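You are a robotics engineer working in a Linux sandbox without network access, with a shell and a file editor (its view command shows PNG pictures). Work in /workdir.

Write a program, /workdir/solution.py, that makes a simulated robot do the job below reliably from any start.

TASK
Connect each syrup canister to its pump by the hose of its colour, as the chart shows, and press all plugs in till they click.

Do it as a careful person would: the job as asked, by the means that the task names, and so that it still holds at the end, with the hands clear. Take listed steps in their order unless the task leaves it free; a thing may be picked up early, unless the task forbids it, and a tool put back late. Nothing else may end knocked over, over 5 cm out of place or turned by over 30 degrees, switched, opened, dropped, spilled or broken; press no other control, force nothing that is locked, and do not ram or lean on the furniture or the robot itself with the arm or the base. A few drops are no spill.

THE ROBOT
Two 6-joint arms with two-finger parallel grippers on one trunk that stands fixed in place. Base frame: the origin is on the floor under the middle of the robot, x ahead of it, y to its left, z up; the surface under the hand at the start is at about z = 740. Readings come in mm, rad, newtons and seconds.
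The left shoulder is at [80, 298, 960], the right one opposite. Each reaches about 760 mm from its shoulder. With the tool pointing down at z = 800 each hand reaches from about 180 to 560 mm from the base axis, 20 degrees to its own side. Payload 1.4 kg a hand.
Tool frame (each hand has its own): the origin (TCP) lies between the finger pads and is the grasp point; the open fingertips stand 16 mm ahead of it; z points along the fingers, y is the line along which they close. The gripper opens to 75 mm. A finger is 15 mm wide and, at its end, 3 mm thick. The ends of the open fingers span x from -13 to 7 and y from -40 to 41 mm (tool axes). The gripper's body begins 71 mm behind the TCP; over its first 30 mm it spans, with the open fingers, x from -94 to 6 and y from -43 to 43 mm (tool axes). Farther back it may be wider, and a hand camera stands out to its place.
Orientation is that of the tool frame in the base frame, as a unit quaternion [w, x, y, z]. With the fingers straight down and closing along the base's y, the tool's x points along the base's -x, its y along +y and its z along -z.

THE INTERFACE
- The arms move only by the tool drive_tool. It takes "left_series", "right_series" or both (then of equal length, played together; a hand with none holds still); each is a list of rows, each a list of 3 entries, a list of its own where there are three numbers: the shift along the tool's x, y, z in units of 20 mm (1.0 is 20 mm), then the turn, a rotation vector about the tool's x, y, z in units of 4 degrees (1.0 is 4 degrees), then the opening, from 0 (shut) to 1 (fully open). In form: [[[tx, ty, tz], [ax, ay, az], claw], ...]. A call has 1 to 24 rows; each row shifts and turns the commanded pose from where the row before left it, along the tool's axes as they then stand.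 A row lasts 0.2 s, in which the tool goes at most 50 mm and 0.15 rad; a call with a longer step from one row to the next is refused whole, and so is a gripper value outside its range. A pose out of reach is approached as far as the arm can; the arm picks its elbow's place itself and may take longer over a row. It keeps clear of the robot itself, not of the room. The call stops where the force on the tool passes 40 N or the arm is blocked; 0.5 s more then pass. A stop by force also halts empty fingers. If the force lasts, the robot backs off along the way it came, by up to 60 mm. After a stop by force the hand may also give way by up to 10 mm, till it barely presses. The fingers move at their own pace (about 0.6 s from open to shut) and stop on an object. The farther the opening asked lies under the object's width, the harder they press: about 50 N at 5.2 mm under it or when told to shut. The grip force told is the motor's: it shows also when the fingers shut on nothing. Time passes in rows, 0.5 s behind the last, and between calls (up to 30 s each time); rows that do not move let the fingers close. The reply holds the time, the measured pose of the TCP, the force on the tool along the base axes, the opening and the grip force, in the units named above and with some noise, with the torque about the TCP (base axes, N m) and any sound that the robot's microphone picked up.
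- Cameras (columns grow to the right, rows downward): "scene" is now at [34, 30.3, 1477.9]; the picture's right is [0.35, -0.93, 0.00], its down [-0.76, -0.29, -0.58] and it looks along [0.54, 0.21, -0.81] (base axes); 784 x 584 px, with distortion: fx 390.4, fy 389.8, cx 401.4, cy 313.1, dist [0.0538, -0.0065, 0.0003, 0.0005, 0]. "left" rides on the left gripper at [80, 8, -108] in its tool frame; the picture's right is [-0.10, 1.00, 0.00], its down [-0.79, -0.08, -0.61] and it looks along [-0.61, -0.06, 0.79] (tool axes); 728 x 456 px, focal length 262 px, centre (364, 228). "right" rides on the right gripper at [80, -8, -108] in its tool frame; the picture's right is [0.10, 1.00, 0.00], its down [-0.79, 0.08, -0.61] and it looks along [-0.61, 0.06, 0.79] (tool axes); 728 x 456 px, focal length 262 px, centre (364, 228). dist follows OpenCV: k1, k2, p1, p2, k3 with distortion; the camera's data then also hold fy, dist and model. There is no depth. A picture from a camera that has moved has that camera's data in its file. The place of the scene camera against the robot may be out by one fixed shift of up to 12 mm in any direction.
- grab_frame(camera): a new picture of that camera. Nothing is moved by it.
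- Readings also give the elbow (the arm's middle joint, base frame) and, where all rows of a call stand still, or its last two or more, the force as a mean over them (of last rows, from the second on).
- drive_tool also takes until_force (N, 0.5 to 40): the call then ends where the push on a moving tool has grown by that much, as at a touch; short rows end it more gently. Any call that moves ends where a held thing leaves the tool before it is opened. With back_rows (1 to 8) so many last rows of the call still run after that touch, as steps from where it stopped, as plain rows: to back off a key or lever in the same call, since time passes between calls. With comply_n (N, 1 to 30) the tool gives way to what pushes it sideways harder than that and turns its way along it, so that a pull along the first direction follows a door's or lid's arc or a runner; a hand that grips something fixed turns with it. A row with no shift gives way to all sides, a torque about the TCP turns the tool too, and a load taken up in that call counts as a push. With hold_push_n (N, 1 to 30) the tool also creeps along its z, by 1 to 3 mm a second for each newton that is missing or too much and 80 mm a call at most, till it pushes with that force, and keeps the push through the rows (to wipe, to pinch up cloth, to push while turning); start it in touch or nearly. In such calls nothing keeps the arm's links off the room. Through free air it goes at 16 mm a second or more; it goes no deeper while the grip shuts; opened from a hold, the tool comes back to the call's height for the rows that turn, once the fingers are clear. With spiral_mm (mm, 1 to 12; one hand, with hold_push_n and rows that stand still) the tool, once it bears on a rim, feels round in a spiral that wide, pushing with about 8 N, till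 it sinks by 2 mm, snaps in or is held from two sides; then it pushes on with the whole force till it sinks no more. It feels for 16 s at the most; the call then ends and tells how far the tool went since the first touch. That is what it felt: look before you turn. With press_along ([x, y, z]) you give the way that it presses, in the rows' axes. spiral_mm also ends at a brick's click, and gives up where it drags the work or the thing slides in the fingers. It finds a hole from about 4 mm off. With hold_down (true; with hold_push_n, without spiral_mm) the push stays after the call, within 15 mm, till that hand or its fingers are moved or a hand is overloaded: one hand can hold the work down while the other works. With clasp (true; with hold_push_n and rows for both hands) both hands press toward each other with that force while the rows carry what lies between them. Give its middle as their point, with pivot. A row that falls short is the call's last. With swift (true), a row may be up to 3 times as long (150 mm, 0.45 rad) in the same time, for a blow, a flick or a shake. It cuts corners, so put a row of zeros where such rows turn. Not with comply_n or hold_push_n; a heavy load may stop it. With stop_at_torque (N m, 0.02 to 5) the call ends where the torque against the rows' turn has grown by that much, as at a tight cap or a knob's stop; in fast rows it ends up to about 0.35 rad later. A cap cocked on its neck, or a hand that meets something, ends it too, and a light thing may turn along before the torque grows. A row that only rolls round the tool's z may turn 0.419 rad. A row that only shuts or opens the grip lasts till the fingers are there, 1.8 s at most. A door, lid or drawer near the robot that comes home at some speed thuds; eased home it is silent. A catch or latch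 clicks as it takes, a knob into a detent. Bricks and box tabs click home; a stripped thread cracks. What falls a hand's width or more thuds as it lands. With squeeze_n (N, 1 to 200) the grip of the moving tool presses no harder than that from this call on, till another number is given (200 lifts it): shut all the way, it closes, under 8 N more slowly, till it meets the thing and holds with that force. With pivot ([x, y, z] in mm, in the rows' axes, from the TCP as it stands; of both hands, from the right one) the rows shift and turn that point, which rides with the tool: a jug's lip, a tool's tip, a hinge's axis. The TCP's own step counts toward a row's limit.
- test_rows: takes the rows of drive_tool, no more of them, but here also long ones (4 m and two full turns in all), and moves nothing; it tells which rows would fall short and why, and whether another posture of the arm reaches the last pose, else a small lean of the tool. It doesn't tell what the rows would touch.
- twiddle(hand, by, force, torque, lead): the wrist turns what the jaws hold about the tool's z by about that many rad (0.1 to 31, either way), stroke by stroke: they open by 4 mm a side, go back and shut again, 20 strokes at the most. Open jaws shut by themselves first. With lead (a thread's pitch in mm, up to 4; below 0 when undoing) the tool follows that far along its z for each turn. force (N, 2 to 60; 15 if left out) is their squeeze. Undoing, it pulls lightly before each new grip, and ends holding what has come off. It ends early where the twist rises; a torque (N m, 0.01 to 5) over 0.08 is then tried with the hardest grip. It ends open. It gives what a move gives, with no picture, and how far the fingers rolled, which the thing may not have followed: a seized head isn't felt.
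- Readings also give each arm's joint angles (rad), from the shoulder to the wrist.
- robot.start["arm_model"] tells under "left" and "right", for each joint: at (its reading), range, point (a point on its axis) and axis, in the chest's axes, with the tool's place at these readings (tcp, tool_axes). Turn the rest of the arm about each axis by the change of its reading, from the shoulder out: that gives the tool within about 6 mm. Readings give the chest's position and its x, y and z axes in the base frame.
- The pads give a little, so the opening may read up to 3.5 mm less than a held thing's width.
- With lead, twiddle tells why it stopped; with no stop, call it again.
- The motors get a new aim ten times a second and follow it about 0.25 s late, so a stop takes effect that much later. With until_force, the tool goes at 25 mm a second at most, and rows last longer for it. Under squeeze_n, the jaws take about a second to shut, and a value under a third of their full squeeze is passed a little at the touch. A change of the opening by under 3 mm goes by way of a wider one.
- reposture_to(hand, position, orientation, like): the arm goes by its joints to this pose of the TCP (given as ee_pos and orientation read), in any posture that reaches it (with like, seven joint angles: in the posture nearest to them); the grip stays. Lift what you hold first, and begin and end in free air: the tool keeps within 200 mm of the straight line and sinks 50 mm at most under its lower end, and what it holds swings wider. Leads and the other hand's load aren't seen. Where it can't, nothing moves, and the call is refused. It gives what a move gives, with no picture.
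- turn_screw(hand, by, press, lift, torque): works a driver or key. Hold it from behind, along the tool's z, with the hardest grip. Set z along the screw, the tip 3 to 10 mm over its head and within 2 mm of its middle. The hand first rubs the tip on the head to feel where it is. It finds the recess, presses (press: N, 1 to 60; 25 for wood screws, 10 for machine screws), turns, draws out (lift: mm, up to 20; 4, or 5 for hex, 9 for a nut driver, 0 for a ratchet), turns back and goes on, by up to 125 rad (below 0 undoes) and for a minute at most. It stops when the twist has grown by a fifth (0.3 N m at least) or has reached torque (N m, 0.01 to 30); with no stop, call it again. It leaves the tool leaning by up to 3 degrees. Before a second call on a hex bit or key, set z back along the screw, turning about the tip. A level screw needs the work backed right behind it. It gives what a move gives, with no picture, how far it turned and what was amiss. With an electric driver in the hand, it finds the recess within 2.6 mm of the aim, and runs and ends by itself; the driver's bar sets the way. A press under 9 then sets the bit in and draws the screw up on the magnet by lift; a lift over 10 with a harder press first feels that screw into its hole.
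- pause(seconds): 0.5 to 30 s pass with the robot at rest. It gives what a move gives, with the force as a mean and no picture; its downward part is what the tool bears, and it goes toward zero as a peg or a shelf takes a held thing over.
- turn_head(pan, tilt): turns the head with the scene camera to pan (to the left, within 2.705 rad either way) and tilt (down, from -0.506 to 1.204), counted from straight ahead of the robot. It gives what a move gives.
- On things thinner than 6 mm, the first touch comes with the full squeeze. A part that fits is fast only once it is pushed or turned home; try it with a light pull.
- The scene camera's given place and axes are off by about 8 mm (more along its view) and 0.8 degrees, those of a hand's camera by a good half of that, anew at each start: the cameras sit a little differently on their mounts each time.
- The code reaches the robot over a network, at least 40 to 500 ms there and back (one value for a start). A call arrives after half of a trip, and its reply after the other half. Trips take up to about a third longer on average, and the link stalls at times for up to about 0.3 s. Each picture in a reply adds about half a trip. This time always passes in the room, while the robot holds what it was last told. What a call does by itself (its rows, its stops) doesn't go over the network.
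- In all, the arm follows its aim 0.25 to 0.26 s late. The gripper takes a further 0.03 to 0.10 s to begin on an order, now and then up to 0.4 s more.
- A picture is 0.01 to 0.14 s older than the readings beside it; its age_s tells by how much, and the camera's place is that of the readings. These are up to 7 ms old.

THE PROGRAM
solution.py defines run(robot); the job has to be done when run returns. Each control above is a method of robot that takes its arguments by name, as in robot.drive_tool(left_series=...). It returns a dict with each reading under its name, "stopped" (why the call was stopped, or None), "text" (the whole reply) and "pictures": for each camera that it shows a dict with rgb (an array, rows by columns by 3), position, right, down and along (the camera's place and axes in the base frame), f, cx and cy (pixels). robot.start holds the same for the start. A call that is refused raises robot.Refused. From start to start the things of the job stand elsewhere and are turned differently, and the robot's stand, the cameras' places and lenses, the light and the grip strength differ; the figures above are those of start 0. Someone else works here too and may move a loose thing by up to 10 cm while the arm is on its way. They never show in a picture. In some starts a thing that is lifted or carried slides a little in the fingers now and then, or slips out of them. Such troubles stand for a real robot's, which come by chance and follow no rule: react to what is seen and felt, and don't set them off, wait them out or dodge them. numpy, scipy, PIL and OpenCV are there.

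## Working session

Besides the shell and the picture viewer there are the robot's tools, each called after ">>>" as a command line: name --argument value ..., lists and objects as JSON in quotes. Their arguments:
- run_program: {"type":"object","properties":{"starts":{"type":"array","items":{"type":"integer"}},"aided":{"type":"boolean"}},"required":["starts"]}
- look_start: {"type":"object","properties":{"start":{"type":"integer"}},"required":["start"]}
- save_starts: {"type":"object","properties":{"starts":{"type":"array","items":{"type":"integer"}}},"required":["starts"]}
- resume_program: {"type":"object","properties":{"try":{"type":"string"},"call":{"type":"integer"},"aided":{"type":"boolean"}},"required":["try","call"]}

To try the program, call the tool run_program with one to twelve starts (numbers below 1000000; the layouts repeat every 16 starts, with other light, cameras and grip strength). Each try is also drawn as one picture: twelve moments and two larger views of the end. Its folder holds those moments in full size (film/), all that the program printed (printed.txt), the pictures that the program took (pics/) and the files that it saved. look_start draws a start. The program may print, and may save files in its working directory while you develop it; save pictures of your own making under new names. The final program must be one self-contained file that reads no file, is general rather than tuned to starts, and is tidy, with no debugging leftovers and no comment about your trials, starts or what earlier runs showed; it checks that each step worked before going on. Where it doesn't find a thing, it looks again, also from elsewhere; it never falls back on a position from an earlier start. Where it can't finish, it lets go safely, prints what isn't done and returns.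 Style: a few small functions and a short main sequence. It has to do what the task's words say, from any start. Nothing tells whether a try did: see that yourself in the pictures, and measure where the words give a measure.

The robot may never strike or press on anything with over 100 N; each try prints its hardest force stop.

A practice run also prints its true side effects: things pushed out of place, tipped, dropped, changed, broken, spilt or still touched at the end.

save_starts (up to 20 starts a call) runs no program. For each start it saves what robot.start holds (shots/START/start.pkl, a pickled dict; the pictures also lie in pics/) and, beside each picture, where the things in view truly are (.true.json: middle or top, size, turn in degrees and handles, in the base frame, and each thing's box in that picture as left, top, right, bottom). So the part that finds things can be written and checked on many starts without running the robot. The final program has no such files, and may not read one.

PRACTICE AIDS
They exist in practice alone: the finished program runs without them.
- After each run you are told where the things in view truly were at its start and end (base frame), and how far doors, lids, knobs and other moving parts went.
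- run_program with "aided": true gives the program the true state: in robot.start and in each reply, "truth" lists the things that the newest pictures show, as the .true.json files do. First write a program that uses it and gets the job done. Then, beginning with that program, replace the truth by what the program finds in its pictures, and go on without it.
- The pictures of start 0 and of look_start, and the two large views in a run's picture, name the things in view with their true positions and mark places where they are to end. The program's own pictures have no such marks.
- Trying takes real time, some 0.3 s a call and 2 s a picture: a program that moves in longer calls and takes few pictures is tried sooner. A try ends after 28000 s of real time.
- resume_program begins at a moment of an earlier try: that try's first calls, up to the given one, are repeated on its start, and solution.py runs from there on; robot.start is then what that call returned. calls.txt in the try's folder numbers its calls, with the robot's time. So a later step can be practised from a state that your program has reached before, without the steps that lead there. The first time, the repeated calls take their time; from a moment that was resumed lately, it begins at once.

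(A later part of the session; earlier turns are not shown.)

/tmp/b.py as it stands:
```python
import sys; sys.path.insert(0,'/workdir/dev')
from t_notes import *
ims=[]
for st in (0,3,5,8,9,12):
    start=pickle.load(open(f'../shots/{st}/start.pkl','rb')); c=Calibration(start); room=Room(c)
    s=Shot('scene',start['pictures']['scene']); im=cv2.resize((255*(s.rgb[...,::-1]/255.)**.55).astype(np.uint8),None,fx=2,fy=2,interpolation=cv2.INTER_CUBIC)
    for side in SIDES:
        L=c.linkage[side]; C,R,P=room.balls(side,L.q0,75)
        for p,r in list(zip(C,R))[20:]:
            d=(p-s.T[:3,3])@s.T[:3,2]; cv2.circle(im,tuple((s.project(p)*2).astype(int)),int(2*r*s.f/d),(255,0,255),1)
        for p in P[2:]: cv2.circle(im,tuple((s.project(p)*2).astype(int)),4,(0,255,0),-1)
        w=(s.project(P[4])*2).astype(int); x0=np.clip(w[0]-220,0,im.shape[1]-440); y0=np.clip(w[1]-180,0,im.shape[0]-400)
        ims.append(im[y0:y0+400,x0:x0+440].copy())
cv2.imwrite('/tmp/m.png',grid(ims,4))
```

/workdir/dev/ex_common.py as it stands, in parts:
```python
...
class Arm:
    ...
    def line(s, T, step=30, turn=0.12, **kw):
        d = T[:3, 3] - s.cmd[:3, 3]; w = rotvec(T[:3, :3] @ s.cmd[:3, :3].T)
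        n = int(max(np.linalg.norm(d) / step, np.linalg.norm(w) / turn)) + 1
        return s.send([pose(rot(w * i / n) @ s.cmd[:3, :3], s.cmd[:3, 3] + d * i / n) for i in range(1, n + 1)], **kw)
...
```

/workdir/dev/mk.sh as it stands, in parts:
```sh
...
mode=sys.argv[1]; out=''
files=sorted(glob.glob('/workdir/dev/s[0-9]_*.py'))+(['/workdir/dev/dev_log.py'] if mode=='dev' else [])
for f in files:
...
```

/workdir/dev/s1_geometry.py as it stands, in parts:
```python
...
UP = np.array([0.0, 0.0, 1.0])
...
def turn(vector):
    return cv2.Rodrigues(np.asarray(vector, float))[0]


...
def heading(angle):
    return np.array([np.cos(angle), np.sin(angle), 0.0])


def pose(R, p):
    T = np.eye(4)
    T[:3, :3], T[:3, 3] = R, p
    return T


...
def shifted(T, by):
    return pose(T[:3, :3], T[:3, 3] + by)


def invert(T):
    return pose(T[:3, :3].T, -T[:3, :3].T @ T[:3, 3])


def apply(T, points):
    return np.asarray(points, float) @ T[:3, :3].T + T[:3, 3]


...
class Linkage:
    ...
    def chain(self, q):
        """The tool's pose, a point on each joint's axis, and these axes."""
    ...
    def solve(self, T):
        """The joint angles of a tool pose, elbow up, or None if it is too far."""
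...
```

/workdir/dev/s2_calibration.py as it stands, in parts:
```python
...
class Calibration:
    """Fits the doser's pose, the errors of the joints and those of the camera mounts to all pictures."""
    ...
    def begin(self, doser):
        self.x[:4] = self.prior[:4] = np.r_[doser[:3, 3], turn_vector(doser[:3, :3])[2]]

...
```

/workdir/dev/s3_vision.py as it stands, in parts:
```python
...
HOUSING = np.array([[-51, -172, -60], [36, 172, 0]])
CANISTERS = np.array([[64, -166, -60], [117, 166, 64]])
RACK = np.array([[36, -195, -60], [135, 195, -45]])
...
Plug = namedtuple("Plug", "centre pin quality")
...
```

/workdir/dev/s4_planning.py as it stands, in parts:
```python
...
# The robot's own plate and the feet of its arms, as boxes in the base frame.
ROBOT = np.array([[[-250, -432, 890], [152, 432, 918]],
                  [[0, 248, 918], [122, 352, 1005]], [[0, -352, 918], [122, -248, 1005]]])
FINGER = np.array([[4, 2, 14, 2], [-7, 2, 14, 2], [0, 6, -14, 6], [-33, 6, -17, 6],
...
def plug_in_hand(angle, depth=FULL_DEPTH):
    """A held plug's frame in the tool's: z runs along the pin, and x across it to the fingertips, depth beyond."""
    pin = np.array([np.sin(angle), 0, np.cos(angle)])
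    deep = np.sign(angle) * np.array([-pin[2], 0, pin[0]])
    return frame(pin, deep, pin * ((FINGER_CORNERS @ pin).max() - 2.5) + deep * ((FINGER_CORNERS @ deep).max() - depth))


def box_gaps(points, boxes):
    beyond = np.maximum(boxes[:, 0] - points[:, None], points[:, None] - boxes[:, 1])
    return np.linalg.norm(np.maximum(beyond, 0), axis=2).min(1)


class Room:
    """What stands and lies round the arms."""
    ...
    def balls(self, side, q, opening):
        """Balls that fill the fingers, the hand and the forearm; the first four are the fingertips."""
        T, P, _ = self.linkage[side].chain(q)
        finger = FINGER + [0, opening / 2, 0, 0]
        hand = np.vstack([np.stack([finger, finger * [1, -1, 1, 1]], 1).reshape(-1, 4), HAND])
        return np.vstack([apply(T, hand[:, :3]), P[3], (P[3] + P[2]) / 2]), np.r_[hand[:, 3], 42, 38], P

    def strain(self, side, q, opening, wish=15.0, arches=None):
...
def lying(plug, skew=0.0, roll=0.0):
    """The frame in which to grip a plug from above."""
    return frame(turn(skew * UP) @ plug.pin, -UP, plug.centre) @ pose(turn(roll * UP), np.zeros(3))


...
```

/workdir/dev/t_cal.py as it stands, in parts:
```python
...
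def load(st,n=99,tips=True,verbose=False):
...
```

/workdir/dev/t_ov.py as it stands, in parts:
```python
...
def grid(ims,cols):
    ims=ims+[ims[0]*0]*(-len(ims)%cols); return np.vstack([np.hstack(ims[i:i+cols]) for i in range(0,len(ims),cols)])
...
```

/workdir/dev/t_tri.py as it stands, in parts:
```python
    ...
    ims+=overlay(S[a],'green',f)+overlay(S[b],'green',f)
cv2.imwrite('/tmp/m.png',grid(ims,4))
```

```bash
cd /workdir/dev; grep '^fr' ../runs/013_start4/printed.txt; cat > /tmp/c.py <<'E'
import sys; sys.path.insert(0,'/workdir/dev')
from t_notes import *
import re, collections
np.set_printoptions(precision=2,suppress=True,linewidth=200)
R=pickle.load(open('../runs/013_start4/rows.pkl','rb'))
start=pickle.load(open('../shots/4/start.pkl','rb')); c=Calibration(start); room=Room(c); L=c.linkage['left']
print(collections.Counter(re.sub(r'[-\d.]+','',t)[:110] for q,t in R))
rows=[]
for q,t in R:
    C,r,P=room.balls('left',q,15); g=box_gaps(C,ROBOT)-r; m=re.search(r'short by ([\d.]+)',t)
    rows.append((g.min(),g.argmin(),float(m[1]) if m else 0,q,C[g.argmin()],P[3]))
rows.sort(key=lambda r:r[0])
for r in rows:
    if (r[2] and r[2]<45) or (not r[2] and r[0]<12): print('%.0f ball %d short %.0f'%r[:3],r[3],r[4].round(),r[5].round())
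E
python3 /tmp/c.py
```

```text
fr 0.06 1 [  2.4   6.5 -10.7  11.9   1.4   4.1] [  2.8   7.3 -11.4  12.3   2.4   6.3]
fr 0.06 -1 [-2.2  0.2 -3.3  6.9 -2.4 -2.2] [-2.4  0.3 -4.2  7.6 -2.5 -2.4]
fr 0.06 1 [-0.3  1.9 -0.1 -3.5 -2.6 -1.8] [-0.1  1.6  0.2 -3.4 -2.4 -1.7]
fr 0.06 -1 [-5.6 -3.6  2.4 -1.5 -9.8 -6.2] [-4.1 -2.5  3.1 -2.8 -8.7 -5.1]
fr 0.03 1 [ 2.6  2.8 -1.3 -1.1  2.1  1.7] [ 3.1  3.6 -1.3  0.9  3.5  2.4]
fr 0.03 -1 [-0.9 -6.5 11.6 -9.8 -2.  -3.6] [ -1.2  -7.1  13.  -11.1  -3.1  -5.8]
fr 0.015 1 [ -1.2  -7.1  13.  -11.1  -3.1  -5.8] [ -1.2  -7.2  12.7 -10.7  -3.1  -5.8]
fr 0.015 -1 [ -1.1  -6.6  12.2 -10.8  -3.1  -5.7] [ -1.1  -6.6  12.2 -10.8  -3.1  -5.7]
fr 0.06 1 [ 1.7  8.8 -4.   1.8  1.6  1.1] [ 2.2  9.3 -3.6  1.2  2.   1.5]
fr 0.06 -1 [-3.5 -6.4  5.8 -6.1 -9.4 -3.9] [ -3.3  -6.8   6.   -6.4 -10.1  -5.8]
fr 0.06 1 [-0.2  6.5 -4.4  4.9 -3.3  3.9] [-0.1  7.1 -4.1  4.7 -2.5  6. ]
fr 0.06 -1 [-0.4 -6.5  8.9 -8.6 -2.7 -3.6] [-0.7 -6.7  8.  -7.6 -3.  -3.9]
fr 0.03 1 [  2.5   9.8 -12.3  12.3   0.9   7.8] [  3.   11.1 -13.6  13.7   2.8   8. ]
fr 0.03 -1 [-1.9 -8.1  6.6 -3.3 -2.7 -4.6] [-1.  -9.1  7.3 -3.6 -3.6 -3.5]
fr 0.015 1 [-1.  -9.   7.6 -4.  -3.6 -3.5] [-1.  -9.   7.6 -4.  -3.6 -3.5]
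fr 0.015 -1 [-1.  -9.   7.6 -4.  -3.6 -3.5] [-1.  -9.   7.6 -4.  -3.6 -3.5]
Counter({'every row is in reach': 399, "left hand would fall short: row  (row : the arm would meet the robot's body; short by  mm and  rad; no clear p": 86, "left hand would fall short: row  (row : the arm would meet the robot's body; short by  mm and  rad; another po": 10, 'left hand would fall short: row  (row : joint  at its end ( is at the shoulder); short by  mm and  rad; no cle': 3, 'left hand would fall short: row  (row : joint  at its end ( is at the shoulder); short by  mm and  rad; anothe': 2})
-40 ball 21 short 34 [1.33 0.6  2.05 0.25 3.03 1.33] [145. -45. 918.] [141. -28. 990.]
-38 ball 21 short 0 [ 1.11  0.47  2.85 -1.02  2.9   0.71] [154. 112. 894.] [129. 161. 943.]
-31 ball 24 short 7 [ 1.15  0.62  2.53 -0.81  2.75  0.74] [155.  90. 929.] [155.  90. 929.]
-22 ball 23 short 0 [-0.39 -1.02  2.89  0.37  1.21 -0.27] [133. 341. 903.] [ 103.  318. 1084.]
-22 ball 23 short 0 [ 0.91 -0.09  2.4   0.39  2.1   0.83] [152. 101. 911.] [ 194.  128. 1101.]
-22 ball 23 short 0 [1.26 0.25 1.99 0.52 2.4  1.07] [132. -24. 908.] [ 156.    1. 1110.]
-22 ball 23 short 0 [ 0.88 -0.29  2.61  0.46  2.3   1.06] [138. 140. 891.] [ 164.  173. 1090.]
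-22 ball 23 short 0 [ 0.73 -0.55  2.76  0.32  2.34  0.79] [151. 188. 892.] [ 144.  224. 1087.]
-22 ball 23 short 0 [ 0.8  -0.54  2.75  0.37  2.41  0.87] [149. 181. 890.] [ 142.  216. 1088.]
-21 ball 24 short 0 [-0.78  0.52  2.9  -1.37  0.63 -0.4 ] [161. 399. 937.] [161. 399. 937.]
-20 ball 23 short 0 [-0.69 -0.53  2.65  0.48  1.01 -0.73] [139. 415. 920.] [ 158.  381. 1111.]
-20 ball 23 short 0 [-0.2  -0.6   2.78  0.41  1.12 -0.62] [154. 359. 900.] [ 164.  321. 1087.]
-19 ball 23 short 0 [ 0.71 -0.21  2.55  0.57  2.16  1.17] [155. 136. 899.] [ 199.  181. 1091.]
-19 ball 24 short 0 [ 0.7   0.51  2.94 -1.44  2.56  0.38] [160. 216. 939.] [160. 216. 939.]
-17 ball 23 short 0 [ 0.17 -0.49  2.77  0.25  1.79  0.3 ] [157. 260. 897.] [ 179.  280. 1079.]
-16 ball 24 short 0 [-0.66  0.68  2.85 -1.46  0.52 -0.44] [178. 392. 916.] [178. 392. 916.]
-15 ball 23 short 0 [ 0.64 -0.71  2.91  0.04  2.1   0.38] [156. 217. 884.] [ 126.  251. 1065.]
-14 ball 23 short 0 [-0.09 -0.57  2.79  0.35  1.17 -0.53] [160. 345. 898.] [ 168.  310. 1083.]
-14 ball 24 short 0 [ 1.22  0.71  2.16 -0.49  2.87  0.79] [169.   4. 939.] [169.   4. 939.]
-14 ball 23 short 0 [1.22 0.42 1.77 1.16 2.52 1.82] [160. -36. 901.] [ 185.  -39. 1109.]
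-14 ball 23 short 0 [-0.34 -0.8   2.74  0.5   1.16 -0.44] [139. 355. 926.] [ 137.  327. 1112.]
-14 ball 23 short 0 [-0.53 -0.89  2.91  0.42  0.76 -0.71] [142. 363. 882.] [ 114.  332. 1075.]
-13 ball 23 short 0 [-0.4  -0.7   2.74  0.56  0.79 -0.86] [161. 371. 908.] [ 148.  338. 1106.]
-13 ball 23 short 0 [ 0.07 -0.57  2.74  0.36  1.89  0.43] [161. 263. 909.] [ 173.  292. 1093.]
-13 ball 23 short 0 [1.02 0.18 2.3  0.15 1.92 0.54] [156.  68. 882.] [ 199.   74. 1065.]
-13 ball 23 short 0 [ 1.13 -0.05  2.45  0.39  2.39  1.11] [127.  77. 881.] [ 151.  104. 1083.]
-13 ball 22 short 27 [1.28 0.14 2.34 0.41 2.63 1.29] [153.  41. 888.] [ 133.   56. 1063.]
-12 ball 24 short 0 [ 0.74  0.07  3.02 -1.23  2.15  0.16] [142. 225. 982.] [142. 225. 982.]
-11 ball 24 short 0 [-0.53  0.05  3.03 -1.33  1.16 -0.08] [152. 355. 983.] [152. 355. 983.]
-11 ball 23 short 0 [-0.42 -0.46  2.82  0.06  1.51 -0.07] [162. 351. 884.] [ 169.  348. 1065.]
-11 ball 23 short 29 [ 0.01 -0.82  2.75  0.47  1.51 -0.06] [136. 304. 929.] [ 138.  299. 1111.]
-10 ball 23 short 0 [0.99 0.08 2.41 0.17 2.   0.68] [144.  87. 878.] [ 191.  101. 1064.]
-10 ball 23 short 0 [ 0.38 -0.64  2.8   0.38  2.29  0.77] [164. 229. 890.] [ 152.  263. 1085.]
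-9 ball 24 short 0 [ 0.94  0.45  2.78 -1.19  2.61  0.41] [163. 160. 949.] [163. 160. 949.]
-9 ball 21 short 36 [ 0.82  0.15  3.01 -1.    2.23  0.39] [179. 172. 933.] [137. 217. 975.]
-9 ball 24 short 0 [ 0.1   0.59  2.96 -1.43  0.93 -0.36] [183. 288. 931.] [183. 288. 931.]
-9 ball 23 short 0 [-0.49 -0.62  2.86  0.28  0.92 -0.7 ] [149. 381. 877.] [ 145.  345. 1069.]
-8 ball 24 short 0 [ 0.95  0.4   2.89 -1.5   2.62  0.19] [144. 183. 952.] [144. 183. 952.]
-8 ball 24 short 27 [-0.04 -0.69  3.02 -0.05  0.97 -0.46] [ 130.  303. 1038.] [ 130.  303. 1038.]
-8 ball 23 short 0 [0.99 0.13 2.32 0.1  1.84 0.38] [166.  84. 888.] [ 199.   86. 1071.]
-8 ball 23 short 0 [-0.03 -0.74  2.85  0.22  1.94  0.33] [166. 287. 897.] [ 143.  302. 1080.]
-7 ball 21 short 23 [1.24 0.81 1.69 0.9  2.75 1.84] [185. -67. 912.] [191. -85. 984.]
-6 ball 21 short 0 [1.25 0.78 1.83 0.31 3.   1.35] [186. -76. 895.] [180. -61. 968.]
-6 ball 24 short 0 [ 0.92  0.5   2.69 -0.97  2.46  0.54] [177. 146. 944.] [177. 146. 944.]
-6 ball 24 short 0 [ 1.08  0.71  2.35 -1.05  2.34  0.31] [188.  60. 922.] [188.  60. 922.]
-6 ball 23 short 0 [ 0.53 -0.34  2.67  0.5   2.24  1.09] [168. 180. 888.] [ 190.  224. 1084.]
-6 ball 24 short 0 [-0.77  0.52  2.78 -0.97  0.42 -0.72] [183. 420. 937.] [183. 420. 937.]
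-5 ball 24 short 0 [ 0.83 -0.27  2.95 -0.73  1.63  0.02] [ 135.  218. 1021.] [ 135.  218. 1021.]
-5 ball 24 short 0 [ 0.74  0.64  2.75 -1.51  1.55 -0.01] [189. 182. 920.] [189. 182. 920.]
-5 ball 23 short 0 [ 0.95 -0.04  2.46  0.13  2.19  0.71] [169.  92. 887.] [ 185.  124. 1079.]
-4 ball 24 short 0 [-0.64  0.31  3.   -0.95  0.73 -0.64] [154. 371. 960.] [154. 371. 960.]
-4 ball 24 short 34 [ 0.53 -0.32  2.95 -0.29  1.72  0.15] [ 153.  245. 1026.] [ 153.  245. 1026.]
-4 ball 23 short 0 [0.94 0.17 2.2  0.68 2.19 1.42] [170.  38. 894.] [ 224.   75. 1087.]
-4 ball 23 short 0 [ 0.08 -0.64  2.68  0.45  1.96  0.47] [167. 262. 928.] [ 168.  291. 1114.]
-3 ball 24 short 0 [-0.61  0.74  2.79 -1.5   0.29 -0.44] [191. 392. 906.] [191. 392. 906.]
-3 ball 24 short 0 [-0.66  0.36  2.96 -1.08  0.85 -0.48] [162. 380. 956.] [162. 380. 956.]
-3 ball 23 short 0 [-0.94 -0.38  2.68  0.37  0.8  -0.95] [131. 451. 888.] [ 145.  417. 1087.]
-3 ball 23 short 0 [ 0.31 -0.5   2.86  0.    1.69  0.12] [168. 257. 880.] [ 163.  267. 1061.]
-3 ball 24 short 39 [-0.67 -0.63  2.98  0.05  0.61 -0.72] [ 123.  350. 1044.] [ 123.  350. 1044.]
-2 ball 24 short 0 [ 0.85  0.62  2.66 -1.51  1.99  0.08] [191. 151. 923.] [191. 151. 923.]
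-2 ball 23 short 0 [1.17 0.27 2.18 0.2  2.21 0.84] [140.   7. 870.] [ 173.   31. 1064.]
-2 ball 24 short 0 [ 0.55  0.12  2.99 -0.95  2.15  0.36] [161. 238. 979.] [161. 238. 979.]
-2 ball 24 short 0 [ 0.77 -0.2   2.94 -0.63  2.15  0.31] [ 145.  218. 1017.] [ 145.  218. 1017.]
-1 ball 23 short 0 [1.22 0.41 1.84 1.   2.65 1.69] [172. -27. 886.] [ 181.  -31. 1097.]
-1 ball 22 short 6 [ 1.07 -0.32  2.76  0.    2.48  0.76] [166. 136. 901.] [ 127.  177. 1061.]
-1 ball 21 short 43 [ 0.92  0.09  2.99 -1.08  1.88  0.14] [173. 152. 951.] [132. 206. 982.]
-1 ball 24 short 0 [ 0.19 -0.21  3.01 -0.84  1.18 -0.15] [ 162.  280. 1008.] [ 162.  280. 1008.]
-1 ball 21 short 0 [ 1.03  0.19  2.88 -1.13  2.42  0.28] [172. 114. 952.] [136. 174. 979.]
-1 ball 24 short 34 [ 0.43 -0.11  2.98 -0.58  1.62  0.05] [ 163.  253. 1002.] [ 163.  253. 1002.]
-1 ball 24 short 0 [ 1.05  0.69  2.37 -1.13  2.38  0.27] [193.  68. 925.] [193.  68. 925.]
-0 ball 23 short 0 [ 0.47 -0.4   2.74  0.15  2.03  0.52] [174. 209. 889.] [ 180.  239. 1076.]
-0 ball 23 short 0 [-0.16 -0.73  2.66  0.61  1.17 -0.52] [144. 348. 940.] [ 152.  315. 1126.]
0 ball 24 short 0 [-0.71  0.22  2.98 -0.89  0.5  -0.67] [153. 380. 970.] [153. 380. 970.]
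0 ball 24 short 0 [-0.29 -0.03  3.02 -1.03  1.94  0.15] [164. 331. 991.] [164. 331. 991.]
0 ball 23 short 0 [1.2  0.66 1.36 1.24 2.39 1.73] [ 174. -111.  914.] [ 214. -100. 1118.]
0 ball 21 short 17 [ 1.2   0.41  2.41 -0.72  2.4   0.41] [177.  -0. 950.] [154.  59. 987.]
0 ball 21 short 0 [ 1.08  0.36  2.61 -0.79  2.58  0.54] [190.  58. 932.] [161. 111. 975.]
1 ball 24 short 0 [ 0.34  0.5   2.92 -1.35  2.56  0.43] [189. 255. 939.] [189. 255. 939.]
1 ball 24 short 0 [ 0.56 -0.26  2.93 -0.63  1.64  0.03] [ 159.  238. 1025.] [ 159.  238. 1025.]
2 ball 23 short 0 [ 0.95  0.01  2.45 -0.03  1.73  0.18] [176. 116. 889.] [ 189.  119. 1071.]
2 ball 23 short 0 [-0.37 -0.39  2.64  0.39  1.1  -0.68] [176. 391. 909.] [ 197.  353. 1097.]
2 ball 23 short 0 [ 1.06 -0.13  2.68 -0.5   1.85  0.14] [174.  94. 882.] [ 144.  149. 1053.]
2 ball 23 short 0 [0.99 0.16 2.34 0.42 2.17 1.2 ] [146.  54. 866.] [ 200.   85. 1059.]
3 ball 23 short 0 [ 0.57 -0.38  2.56  0.31  1.68  0.14] [172. 215. 933.] [ 193.  214. 1114.]
3 ball 23 short 0 [ 0.24 -0.64  2.71  0.4   2.15  0.6 ] [177. 244. 918.] [ 164.  275. 1108.]
3 ball 24 short 0 [-0.47 -0.29  2.93 -0.4   1.15 -0.31] [ 162.  352. 1027.] [ 162.  352. 1027.]
3 ball 24 short 0 [-0.47  0.32  2.98 -1.25  1.39 -0.09] [171. 356. 959.] [171. 356. 959.]
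3 ball 24 short 0 [-0.97  0.29  2.94 -1.3   0.29 -0.35] [135. 410. 963.] [135. 410. 963.]
4 ball 24 short 0 [ 0.69 -0.34  2.91 -0.42  2.28  0.41] [ 149.  227. 1035.] [ 149.  227. 1035.]
4 ball 21 short 0 [ 1.21  0.64  2.03 -0.21  2.97  0.88] [196. -64. 923.] [179. -21. 980.]
4 ball 23 short 0 [-0.39 -0.57  2.89 -0.07  1.28 -0.22] [176. 358. 878.] [ 150.  337. 1059.]
4 ball 21 short 0 [ 1.18  0.5   2.31 -0.61  2.85  0.6 ] [192. -17. 938.] [169.  38. 981.]
4 ball 24 short 0 [-0.81 -0.19  2.92 -0.22  0.23 -0.92] [ 145.  389. 1020.] [ 145.  389. 1020.]
4 ball 23 short 0 [ 0.64 -0.45  2.81 -0.11  1.5  -0.06] [178. 215. 887.] [ 156.  228. 1067.]
5 ball 23 short 0 [ 0.33 -0.62  2.69  0.35  1.24 -0.35] [178. 283. 925.] [ 164.  265. 1110.]
5 ball 23 short 0 [-0.59 -0.47  2.86 -0.08  1.04 -0.44] [172. 395. 872.] [ 152.  362. 1057.]
6 ball 23 short 0 [-0.29 -0.38  2.67  0.22  1.59  0.03] [180. 334. 909.] [ 200.  342. 1089.]
6 ball 23 short 5 [1.11 0.4  2.03 0.23 2.12 0.78] [166. -14. 865.] [ 205.    6. 1056.]
7 ball 24 short 40 [ 0.51 -0.04  2.94 -0.52  1.96  0.38] [ 170.  239. 1001.] [ 170.  239. 1001.]
7 ball 23 short 0 [-0.6  -0.35  2.64  0.18  1.11 -0.5 ] [181. 417. 906.] [ 187.  387. 1093.]
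7 ball 24 short 0 [ 0.7   0.39  2.83 -1.32  2.7   0.3 ] [183. 197. 956.] [183. 197. 956.]
7 ball 21 short 0 [ 1.18  0.4   2.46 -0.89  2.89  0.39] [180.   6. 956.] [154.  69. 985.]
7 ball 24 short 0 [ 0.69  0.44  2.8  -1.28  1.78  0.08] [190. 193. 949.] [190. 193. 949.]
7 ball 24 short 0 [ 0.1   0.24  3.03 -1.11  1.08 -0.3 ] [171. 289. 966.] [171. 289. 966.]
7 ball 22 short 28 [1.17 0.06 2.47 0.27 2.61 1.18] [173.  73. 884.] [ 149.   92. 1057.]
8 ball 24 short 0 [-0.07  0.25  3.03 -1.04  2.27  0.47] [172. 308. 966.] [172. 308. 966.]
8 ball 23 short 0 [ 0.09 -0.48  2.65  0.29  1.68  0.14] [182. 279. 925.] [ 194.  288. 1106.]
8 ball 22 short 22 [1.19 0.24 2.27 0.03 2.31 0.78] [175.   4. 888.] [ 162.   43. 1053.]
9 ball 21 short 0 [ 1.04  0.12  2.88 -1.09  2.59  0.29] [170. 115. 963.] [134. 175. 988.]
9 ball 24 short 0 [ 0.5  -0.46  2.91 -0.24  1.26 -0.22] [ 152.  250. 1046.] [ 152.  250. 1046.]
9 ball 24 short 0 [ 1.18  0.5   2.39 -1.12  2.68  0.19] [161.  55. 968.] [161.  55. 968.]
9 ball 24 short 0 [ 0.22  0.48  2.91 -1.28  1.99  0.23] [197. 269. 943.] [197. 269. 943.]
9 ball 24 short 0 [-0.56 -0.17  2.9  -0.58  1.28 -0.18] [ 168.  367. 1020.] [ 168.  367. 1020.]
9 ball 23 short 0 [0.96 0.11 2.07 0.79 2.26 1.3 ] [178.  35. 936.] [ 223.   68. 1133.]
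10 ball 24 short 0 [ 0.83  0.34  2.79 -0.82  2.23  0.51] [175. 174. 965.] [175. 174. 965.]
10 ball 23 short 0 [ 0.68 -0.09  2.44  0.68  2.2   1.38] [184. 118. 899.] [ 225.  167. 1093.]
10 ball 24 short 0 [-0.13  0.22  3.01 -0.9   0.99 -0.48] [174. 315. 969.] [174. 315. 969.]
11 ball 24 short 0 [-0.83  0.38  2.75 -1.2   0.44 -0.32] [182. 434. 961.] [182. 434. 961.]
11 ball 24 short 0 [ 0.46  0.5   2.84 -1.08  2.79  0.66] [200. 230. 940.] [200. 230. 940.]
11 ball 24 short 0 [ 0.72  0.4   2.78 -1.36  1.55 -0.  ] [190. 186. 956.] [190. 186. 956.]
11 ball 23 short 0 [ 0.22 -0.38  2.8   0.3   2.17  0.89] [177. 225. 868.] [ 186.  272. 1061.]
12 ball 23 short 16 [ 1.16 -0.04  2.66 -0.43  2.53  0.52] [172.  76. 863.] [ 134.  132. 1042.]
13 ball 21 short 31 [0.84 0.12 2.56 0.84 2.77 1.98] [185. 163. 960.] [ 203.  142. 1029.]
14 ball 23 short 21 [ 0.89  0.03  2.6  -0.08  1.97  0.52] [158. 126. 855.] [ 187.  144. 1041.]
14 ball 22 short 25 [1.21 0.33 2.09 0.81 2.63 1.68] [181.  19. 888.] [ 171.    8. 1065.]
15 ball 22 short 32 [1.08 0.24 2.31 0.31 2.28 1.14] [177.  40. 874.] [ 186.   62. 1048.]
16 ball 23 short 8 [ 0.1  -0.32  2.86 -0.05  1.35 -0.28] [176. 310. 860.] [ 184.  288. 1043.]
19 ball 23 short 23 [ 1.    0.2   2.43 -0.13  1.72  0.2 ] [171.  99. 853.] [ 192.   94. 1035.]
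20 ball 23 short 8 [ 0.98  0.15  2.42 -0.16  1.94  0.38] [183.  77. 862.] [ 195.   98. 1047.]
20 ball 23 short 15 [1.11 0.24 2.2  0.5  2.58 1.34] [180.  26. 859.] [ 188.   45. 1068.]
21 ball 23 short 37 [1.24 0.66 1.61 1.15 2.51 1.91] [169. -78. 851.] [ 194.  -86. 1057.]
21 ball 24 short 41 [ 0.88 -0.08  2.87 -0.55  2.05  0.35] [ 149.  192. 1015.] [ 149.  192. 1015.]
22 ball 23 short 35 [1.   0.32 2.27 0.12 2.04 0.78] [163.  43. 847.] [ 212.   61. 1035.]
26 ball 21 short 15 [ 1.06  0.38  2.36 -0.25  2.3   0.71] [213.  25. 945.] [ 190.   65. 1004.]
28 ball 23 short 20 [1.17 0.7  1.54 1.19 2.36 1.97] [186. -92. 854.] [ 226.  -86. 1056.]
30 ball 23 short 34 [ 0.13 -0.15  2.85 -0.2   1.69  0.16] [176. 272. 844.] [ 197.  282. 1024.]
31 ball 23 short 29 [0.95 0.25 2.37 0.   2.1  0.72] [180.  64. 845.] [ 212.   89. 1035.]
31 ball 23 short 38 [ 1.11  0.34  2.24 -0.12  2.2   0.63] [178.   7. 844.] [ 188.   40. 1034.]
33 ball 23 short 34 [ 0.46 -0.16  2.78  0.12  2.22  0.96] [180. 189. 843.] [ 196.  232. 1038.]
33 ball 21 short 43 [ 0.87  0.2   2.63 -0.34  2.05  0.54] [220. 110. 945.] [ 191.  144. 1004.]
34 ball 23 short 22 [1.01 0.28 2.3  0.04 2.22 0.81] [183.  37. 844.] [ 207.   68. 1038.]
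36 ball 21 short 36 [ 0.8  -0.03  2.66  0.13  2.42  1.08] [207. 149. 970.] [ 188.  169. 1039.]
36 ball 23 short 43 [1.11 0.54 1.89 0.9  2.35 1.84] [178. -38. 838.] [ 221.  -23. 1040.]
38 ball 23 short 14 [ 0.11 -0.09  2.81 -0.19  1.75  0.25] [189. 266. 843.] [ 209.  283. 1024.]
39 ball 23 short 37 [1.15 0.7  1.61 0.75 2.33 1.46] [186. -96. 840.] [ 229.  -74. 1041.]
51 ball 21 short 14 [1.08 0.58 1.98 0.13 2.18 0.87] [239. -37. 942.] [ 224.   -9. 1009.]
```

```bash
cd /workdir/dev; cat > /tmp/c.py <<'E'
import sys; sys.path.insert(0,'/workdir/dev')
from t_notes import *
import re, collections
np.set_printoptions(precision=2,suppress=True,linewidth=200)
R=pickle.load(open('../runs/013_start4/rows.pkl','rb'))
start=pickle.load(open('../shots/4/start.pkl','rb')); c=Calibration(start); room=Room(c); L=c.linkage['left']
ims=[]
for name,pt in (('cam',[80,8,-108]),('tcp',[0,0,0]),('mid',[20,0,-100]),('body',[-44,0,-100]),('wrist',[-44,0,-166]),('P3',None)):
    im=np.full((600,560,3),255,np.uint8)
    for q,t in R:
        if 'at its end' in t or 'another' in t: continue
        T,P,_=L.chain(q); p=apply(T,pt) if pt else P[3]; m=re.search(r'short by ([\d.]+)',t)
        col=(0,0,255) if m and float(m[1])<40 else (0,140,255) if m else (0,160,0)
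        cv2.circle(im,(int((p[0]-80)*1.7),int((1120-p[2])*1.6)),3,col,-1)
    for x in range(100,400,50): cv2.line(im,(int((x-80)*1.7),0),(int((x-80)*1.7),600),(200,200,200)); cv2.putText(im,str(x),(int((x-80)*1.7),590),0,.4,0)
    for z in range(750,1120,50): cv2.line(im,(0,int((1120-z)*1.6)),(560,int((1120-z)*1.6)),(200,200,200)); cv2.putText(im,str(z),(0,int((1120-z)*1.6)),0,.4,0)
    cv2.putText(im,name,(400,20),0,.7,0); ims.append(im)
cv2.imwrite('/tmp/m.png',grid(ims,3))
E
python3 /tmp/c.py
```

```text
(no output)
```

View /tmp/m.png

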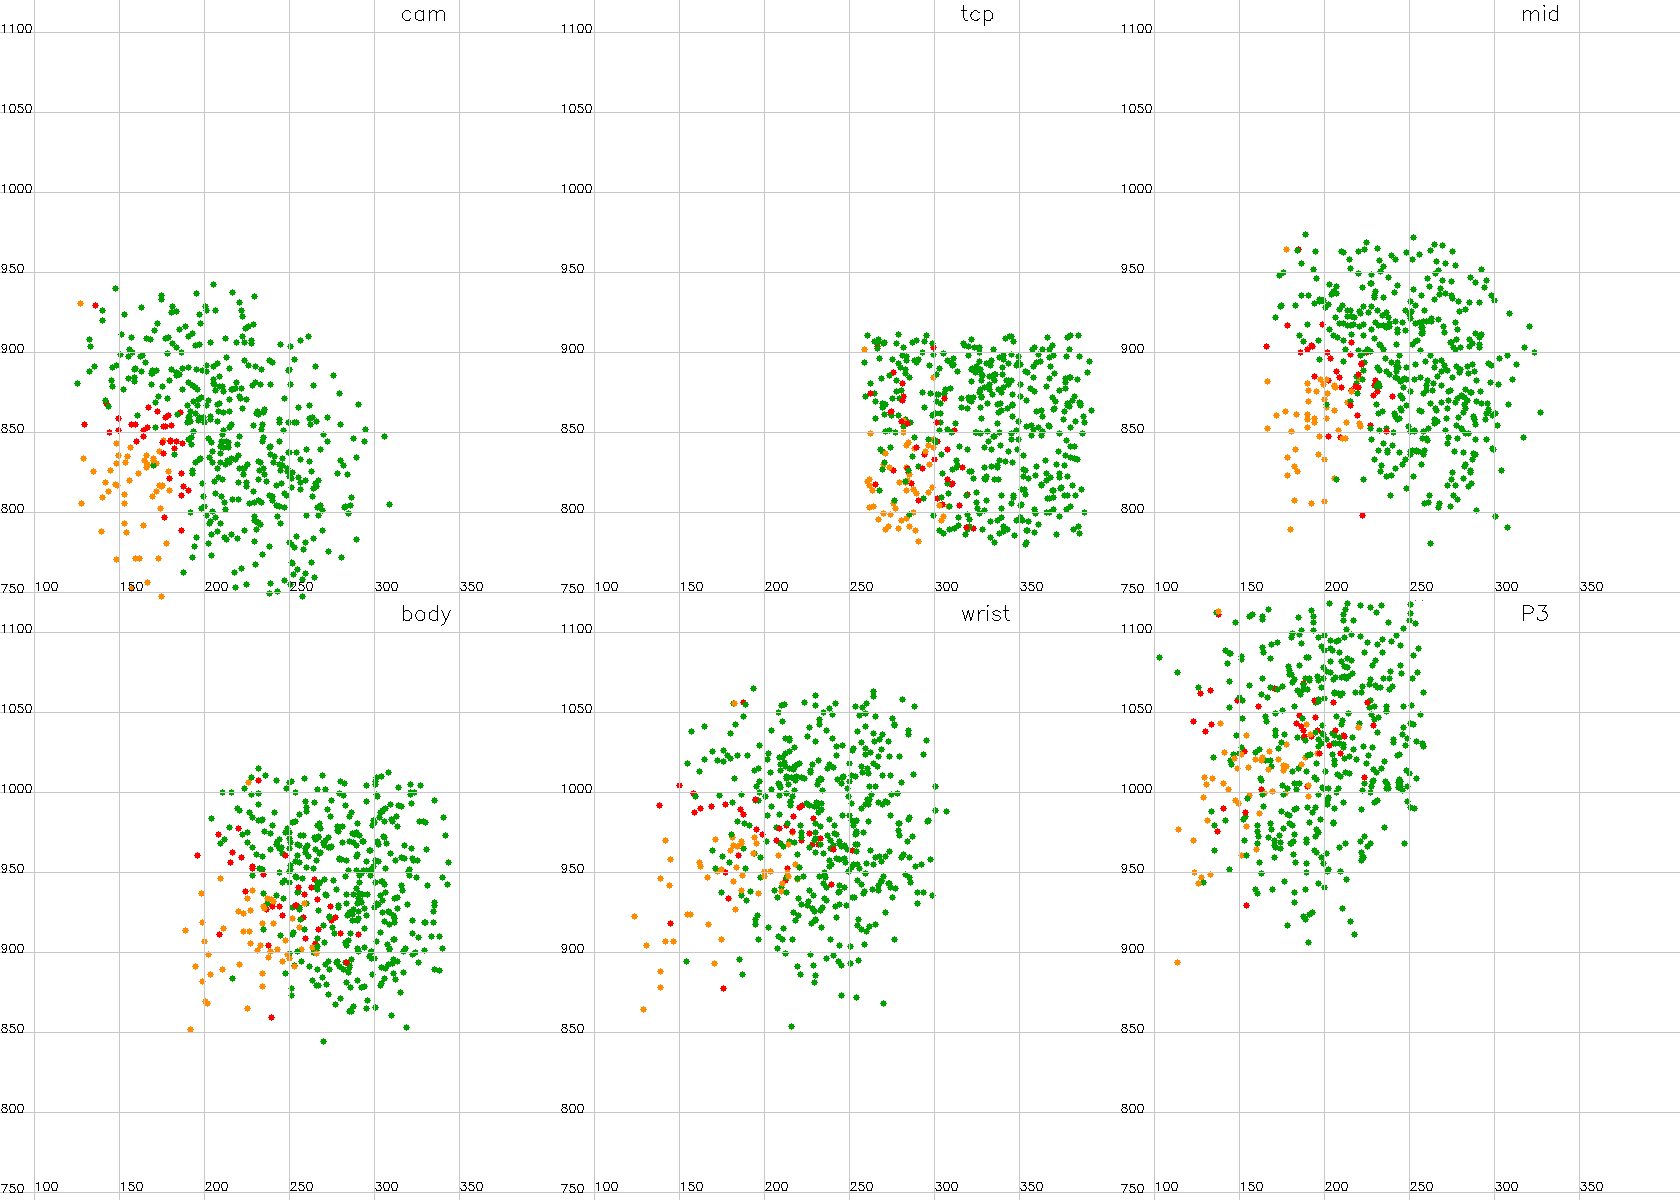

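```bash
cd /workdir/runs; python3 - <<'E'
import cv2,numpy as np
fs=['012_start8/pics/101_scene.png','012_start8/pics/224_scene.png','012_start8/pics/267_scene.png','012_start3/pics/081_scene.png','012_start3/pics/136_scene.png','012_start5/pics/135_scene.png']
ims=[cv2.resize(cv2.imread(f)[190:450,200:600],None,fx=2,fy=2,interpolation=cv2.INTER_CUBIC) for f in fs]
cv2.imwrite('/tmp/m.png',np.vstack([np.hstack(ims[i:i+2]) for i in (0,2,4)]))
E
```

```text
(no output)
```

View /tmp/m.png

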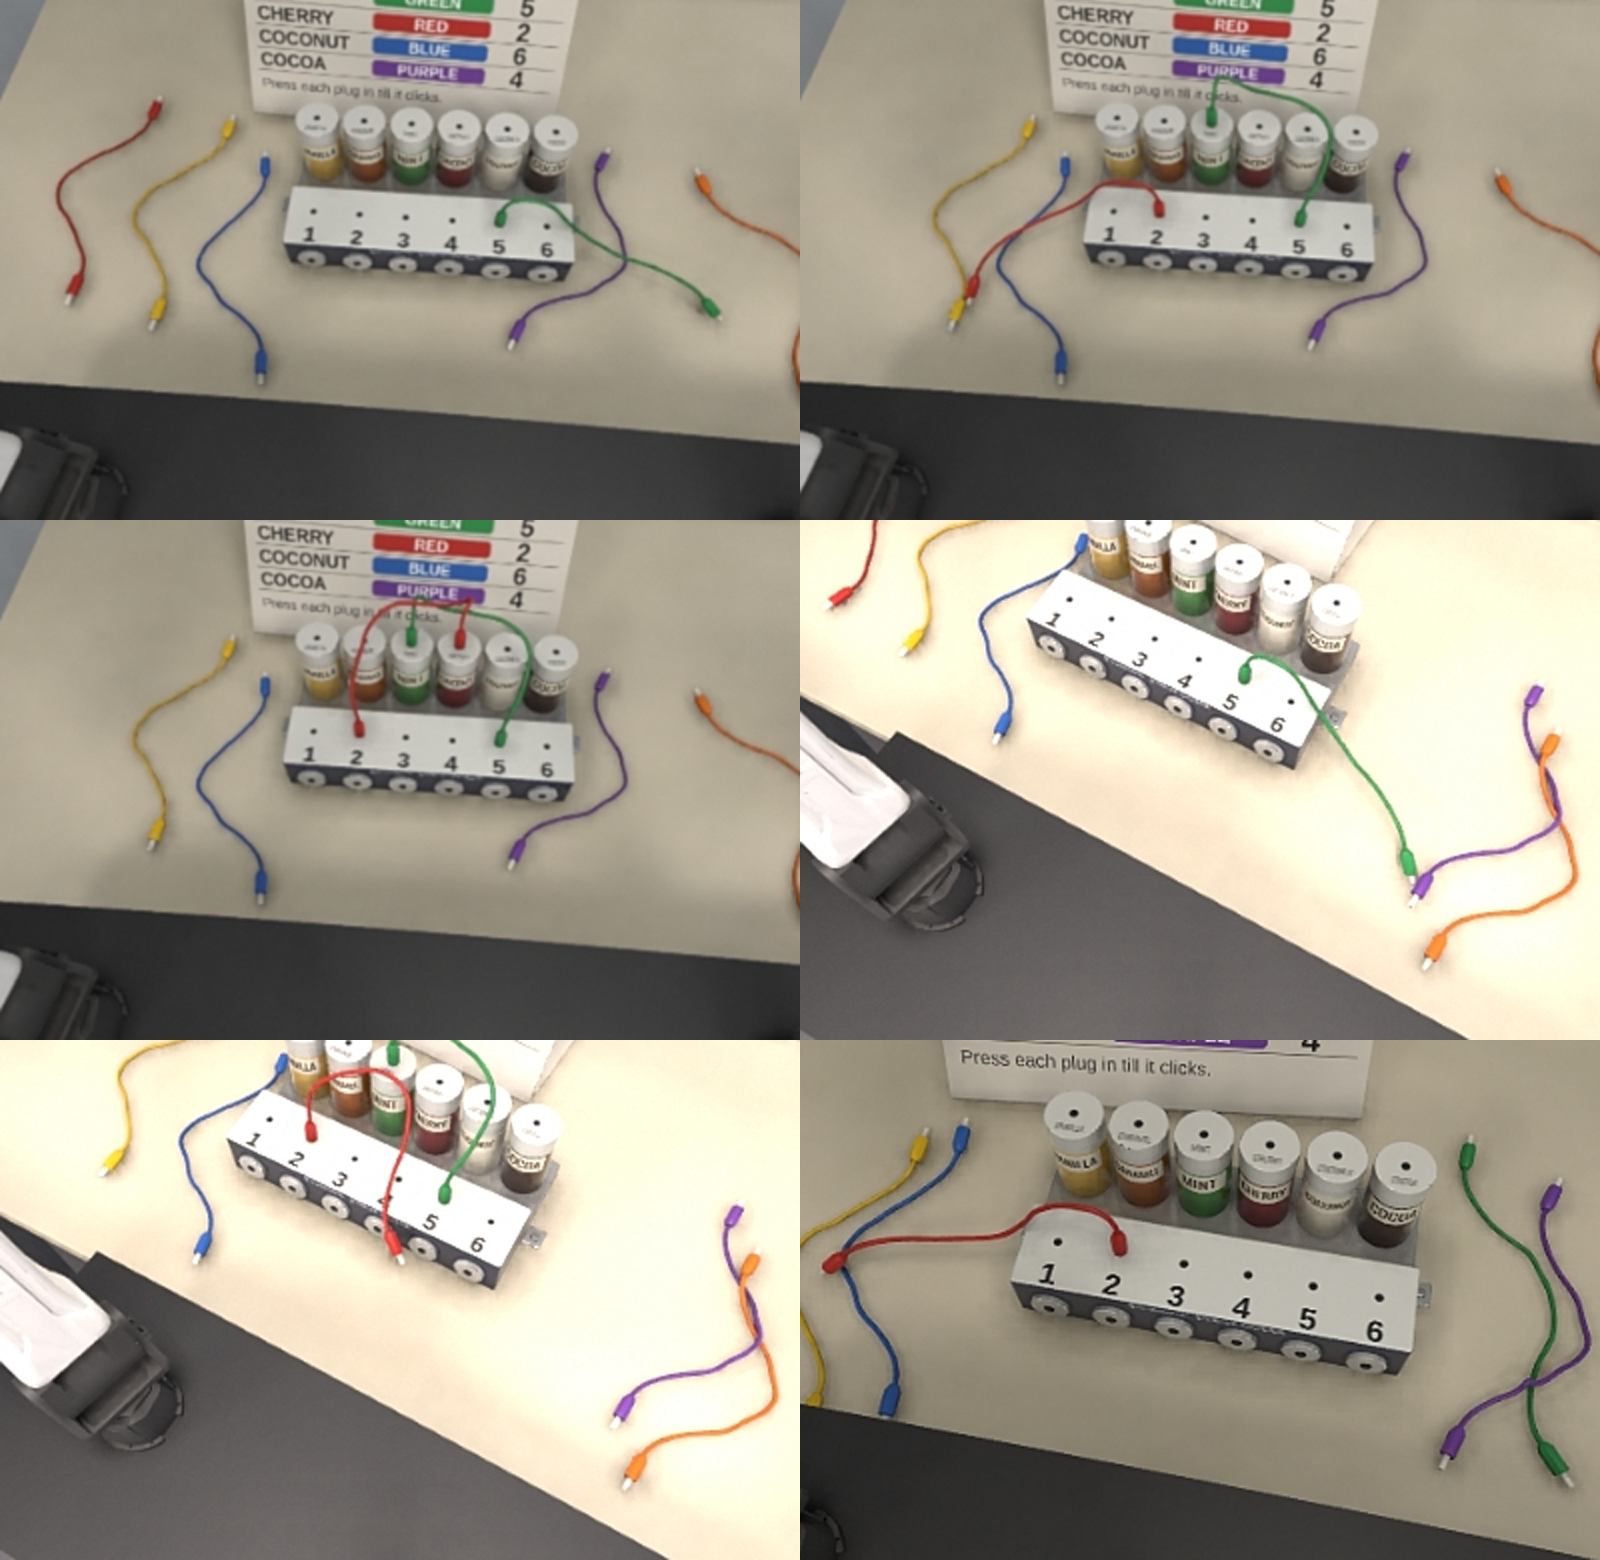

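```bash
cd /workdir/dev; git init -q . 2>/dev/null; git add -A >/dev/null 2>&1; git -c user.name=a -c user.email=a@b commit -qm "before rework" ; python3 - <<'E'
p='/workdir/dev/s4_planning.py'; t=open(p).read()
t=t.replace("""ROBOT = np.array([[[-250, -432, 890], [152, 432, 918]],
                  [[0, 248, 918], [122, 352, 1005]], [[0, -352, 918], [122, -248, 1005]]])""",
"""ROBOT = np.array([[[-250, -480, 790], [169, 480, 848]],
                  [[0, 248, 848], [122, 352, 1005]], [[0, -352, 848], [122, -248, 1005]]])""")
t=t.replace("""        return np.vstack([apply(T, hand[:, :3]), P[3], (P[3] + P[2]) / 2]), np.r_[hand[:, 3], 42, 38], P
""","""        wrist = apply(T, self.linkage[side].wrist)
        motor = wrist + 1.65 * (P[4] - wrist)
        rest = [motor, motor + 0.55 * (P[3] - wrist), P[3], (P[3] + P[2]) / 2]
        return np.vstack([apply(T, hand[:, :3]), *rest]), np.r_[hand[:, 3], 42, 42, 42, 38], P
""")
open(p,'w').write(t)
E
python3 /tmp/b.py; cat > /tmp/c.py <<'E'
import sys; sys.path.insert(0,'/workdir/dev')
from t_notes import *
import re, collections
np.set_printoptions(precision=2,suppress=True,linewidth=200)
R=pickle.load(open('../runs/013_start4/rows.pkl','rb'))
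start=pickle.load(open('../shots/4/start.pkl','rb')); c=Calibration(start); room=Room(c); L=c.linkage['left']
rows=[]
for q,t in R:
    if 'at its end' in t or 'another' in t: continue
    C,r,P=room.balls('left',q,15); g=box_gaps(C,ROBOT)-r; m=re.search(r'short by ([\d.]+)',t)
    rows.append((g.min(),g.argmin(),float(m[1]) if m else 0,q,C[g.argmin()],P[3]))
rows.sort(key=lambda r:r[0])
for r in rows:
    if (r[2] and r[0]>-3) or (not r[2] and r[0]<2): print('%.0f ball %d short %.0f'%r[:3],r[3],r[4].round(),r[5].round())
start=pickle.load(open('../shots/5/start.pkl','rb')); c=Calibration(start); room=Room(c); L=c.linkage['right']; c.begin(pose(turn(-.01*UP),[344,67.6,799.4]))
for cc,yaw,hs in (([291,-209.3,746],-169,(11,)),([241.6,-233,746],-145,(45,38,30))):
    p=Plug(np.array(cc,float),heading(np.radians(yaw)),1)
    for h in hs:
        q=L.solve(shifted(lying(p)@invert(plug_in_hand(np.radians(55))),h*UP)); C,r,P=room.balls('right',q,22)
        g=box_gaps(apply(invert(c.doser),C),np.array([HOUSING,CANISTERS,RACK]))-r; print(h,g.min(),g.argmin(),apply(invert(c.doser),C[g.argmin()]))
E
python3 /tmp/c.py
```

```text
-17 ball 23 short 0 [-0.88 -0.05  2.61  0.17  0.78 -1.01] [169. 482. 853.] [ 183.  448. 1053.]
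-13 ball 23 short 0 [-0.66  0.01  2.65  0.3   0.87 -1.31] [178. 459. 836.] [ 209.  415. 1034.]
-12 ball 26 short 0 [ 0.74  0.07  3.02 -1.23  2.15  0.16] [142. 225. 982.] [142. 225. 982.]
-11 ball 26 short 0 [-0.53  0.05  3.03 -1.33  1.16 -0.08] [152. 355. 983.] [152. 355. 983.]
-11 ball 23 short 0 [-0.39 -1.02  2.89  0.37  1.21 -0.27] [133. 341. 903.] [ 103.  318. 1084.]
-8 ball 23 short 0 [-1.07 -0.01  2.47  0.8   0.47 -1.71] [157. 485. 860.] [ 164.  491. 1071.]
-5 ball 23 short 0 [-0.34 -0.8   2.74  0.5   1.16 -0.44] [139. 355. 926.] [ 137.  327. 1112.]
-5 ball 26 short 0 [ 0.83 -0.27  2.95 -0.73  1.63  0.02] [ 135.  218. 1021.] [ 135.  218. 1021.]
-5 ball 23 short 0 [-1.03  0.06  2.4   0.91  0.4  -1.83] [180. 483. 861.] [ 182.  502. 1070.]
-4 ball 26 short 0 [-0.64  0.31  3.   -0.95  0.73 -0.64] [154. 371. 960.] [154. 371. 960.]
-4 ball 21 short 0 [-0.53 -0.89  2.91  0.42  0.76 -0.71] [ 155.  356. 1018.] [ 114.  332. 1075.]
-4 ball 23 short 0 [0.99 0.16 2.34 0.42 2.17 1.2 ] [146.  54. 866.] [ 200.   85. 1059.]
-4 ball 23 short 0 [ 0.26 -0.29  2.91 -0.19  1.24 -0.36] [187. 289. 847.] [ 175.  269. 1031.]
-3 ball 23 short 0 [ 0.99  0.05  2.6  -0.44  1.93  0.26] [186.  93. 856.] [ 171.  131. 1036.]
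-3 ball 23 short 34 [1.33 0.6  2.05 0.25 3.03 1.33] [188. -36. 788.] [141. -28. 990.]
-3 ball 23 short 17 [ 1.2   0.41  2.41 -0.72  2.4   0.41] [188.  -4. 813.] [154.  59. 987.]
-2 ball 23 short 6 [ 1.07 -0.32  2.76  0.    2.48  0.76] [143. 135. 868.] [ 127.  177. 1061.]
-2 ball 23 short 8 [ 0.98  0.15  2.42 -0.16  1.94  0.38] [183.  77. 862.] [ 195.   98. 1047.]
-2 ball 23 short 52 [ 1.11  0.43  2.64 -0.71  2.47  0.67] [173.  69. 771.] [152. 115. 960.]
-2 ball 23 short 14 [ 0.11 -0.09  2.81 -0.19  1.75  0.25] [189. 266. 843.] [ 209.  283. 1024.]
-2 ball 26 short 0 [ 0.55  0.12  2.99 -0.95  2.15  0.36] [161. 238. 979.] [161. 238. 979.]
-2 ball 26 short 0 [ 0.77 -0.2   2.94 -0.63  2.15  0.31] [ 145.  218. 1017.] [ 145.  218. 1017.]
-2 ball 23 short 0 [ 0.69  0.06  2.63 -0.16  1.62  0.06] [189. 187. 850.] [ 211.  175. 1030.]
-1 ball 26 short 0 [ 0.19 -0.21  3.01 -0.84  1.18 -0.15] [ 162.  280. 1008.] [ 162.  280. 1008.]
-0 ball 23 short 0 [-0.47 -0.29  2.93 -0.4   1.15 -0.31] [191. 380. 845.] [ 162.  352. 1027.]
-0 ball 23 short 0 [ 0.22 -0.38  2.8   0.3   2.17  0.89] [177. 225. 868.] [ 186.  272. 1061.]
-0 ball 23 short 0 [1.17 0.27 2.18 0.2  2.21 0.84] [140.   7. 870.] [ 173.   31. 1064.]
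0 ball 26 short 0 [-0.71  0.22  2.98 -0.89  0.5  -0.67] [153. 380. 970.] [153. 380. 970.]
0 ball 23 short 0 [-0.16 -0.73  2.66  0.61  1.17 -0.52] [144. 348. 940.] [ 152.  315. 1126.]
0 ball 26 short 0 [-0.29 -0.03  3.02 -1.03  1.94  0.15] [164. 331. 991.] [164. 331. 991.]
0 ball 23 short 0 [-0.57 -0.27  2.69  0.58  0.62 -1.39] [186. 409. 863.] [ 191.  384. 1071.]
1 ball 23 short 0 [ 0.94  0.09  2.75 -0.73  1.72  0.09] [192. 117. 833.] [ 163.  159. 1007.]
1 ball 26 short 0 [ 0.56 -0.26  2.93 -0.63  1.64  0.03] [ 159.  238. 1025.] [ 159.  238. 1025.]
2 ball 23 short 0 [1.15 0.64 1.9  0.2  2.43 1.06] [193. -62. 800.] [ 208.  -33. 1002.]
2 ball 23 short 31 [0.84 0.12 2.56 0.84 2.77 1.98] [193. 172. 824.] [ 203.  142. 1029.]
2 ball 21 short 0 [ 1.22  0.71  2.16 -0.49  2.87  0.79] [187. -44. 886.] [169.   4. 939.]
5 ball 21 short 71 [ 1.03  0.38  2.7  -0.21  2.68  1.27] [171. 118. 893.] [160. 135. 964.]
11 28.142142045039364 24 [ 140.75 -232.     43.88]
45 -10.704434567923155 24 [  64.69 -193.99   78.  ]
38 -13.148073274936941 24 [  64.69 -193.99   71.  ]
30 -14.009511804978672 24 [  64.69 -193.99   63.  ]bash: git: command not found
```

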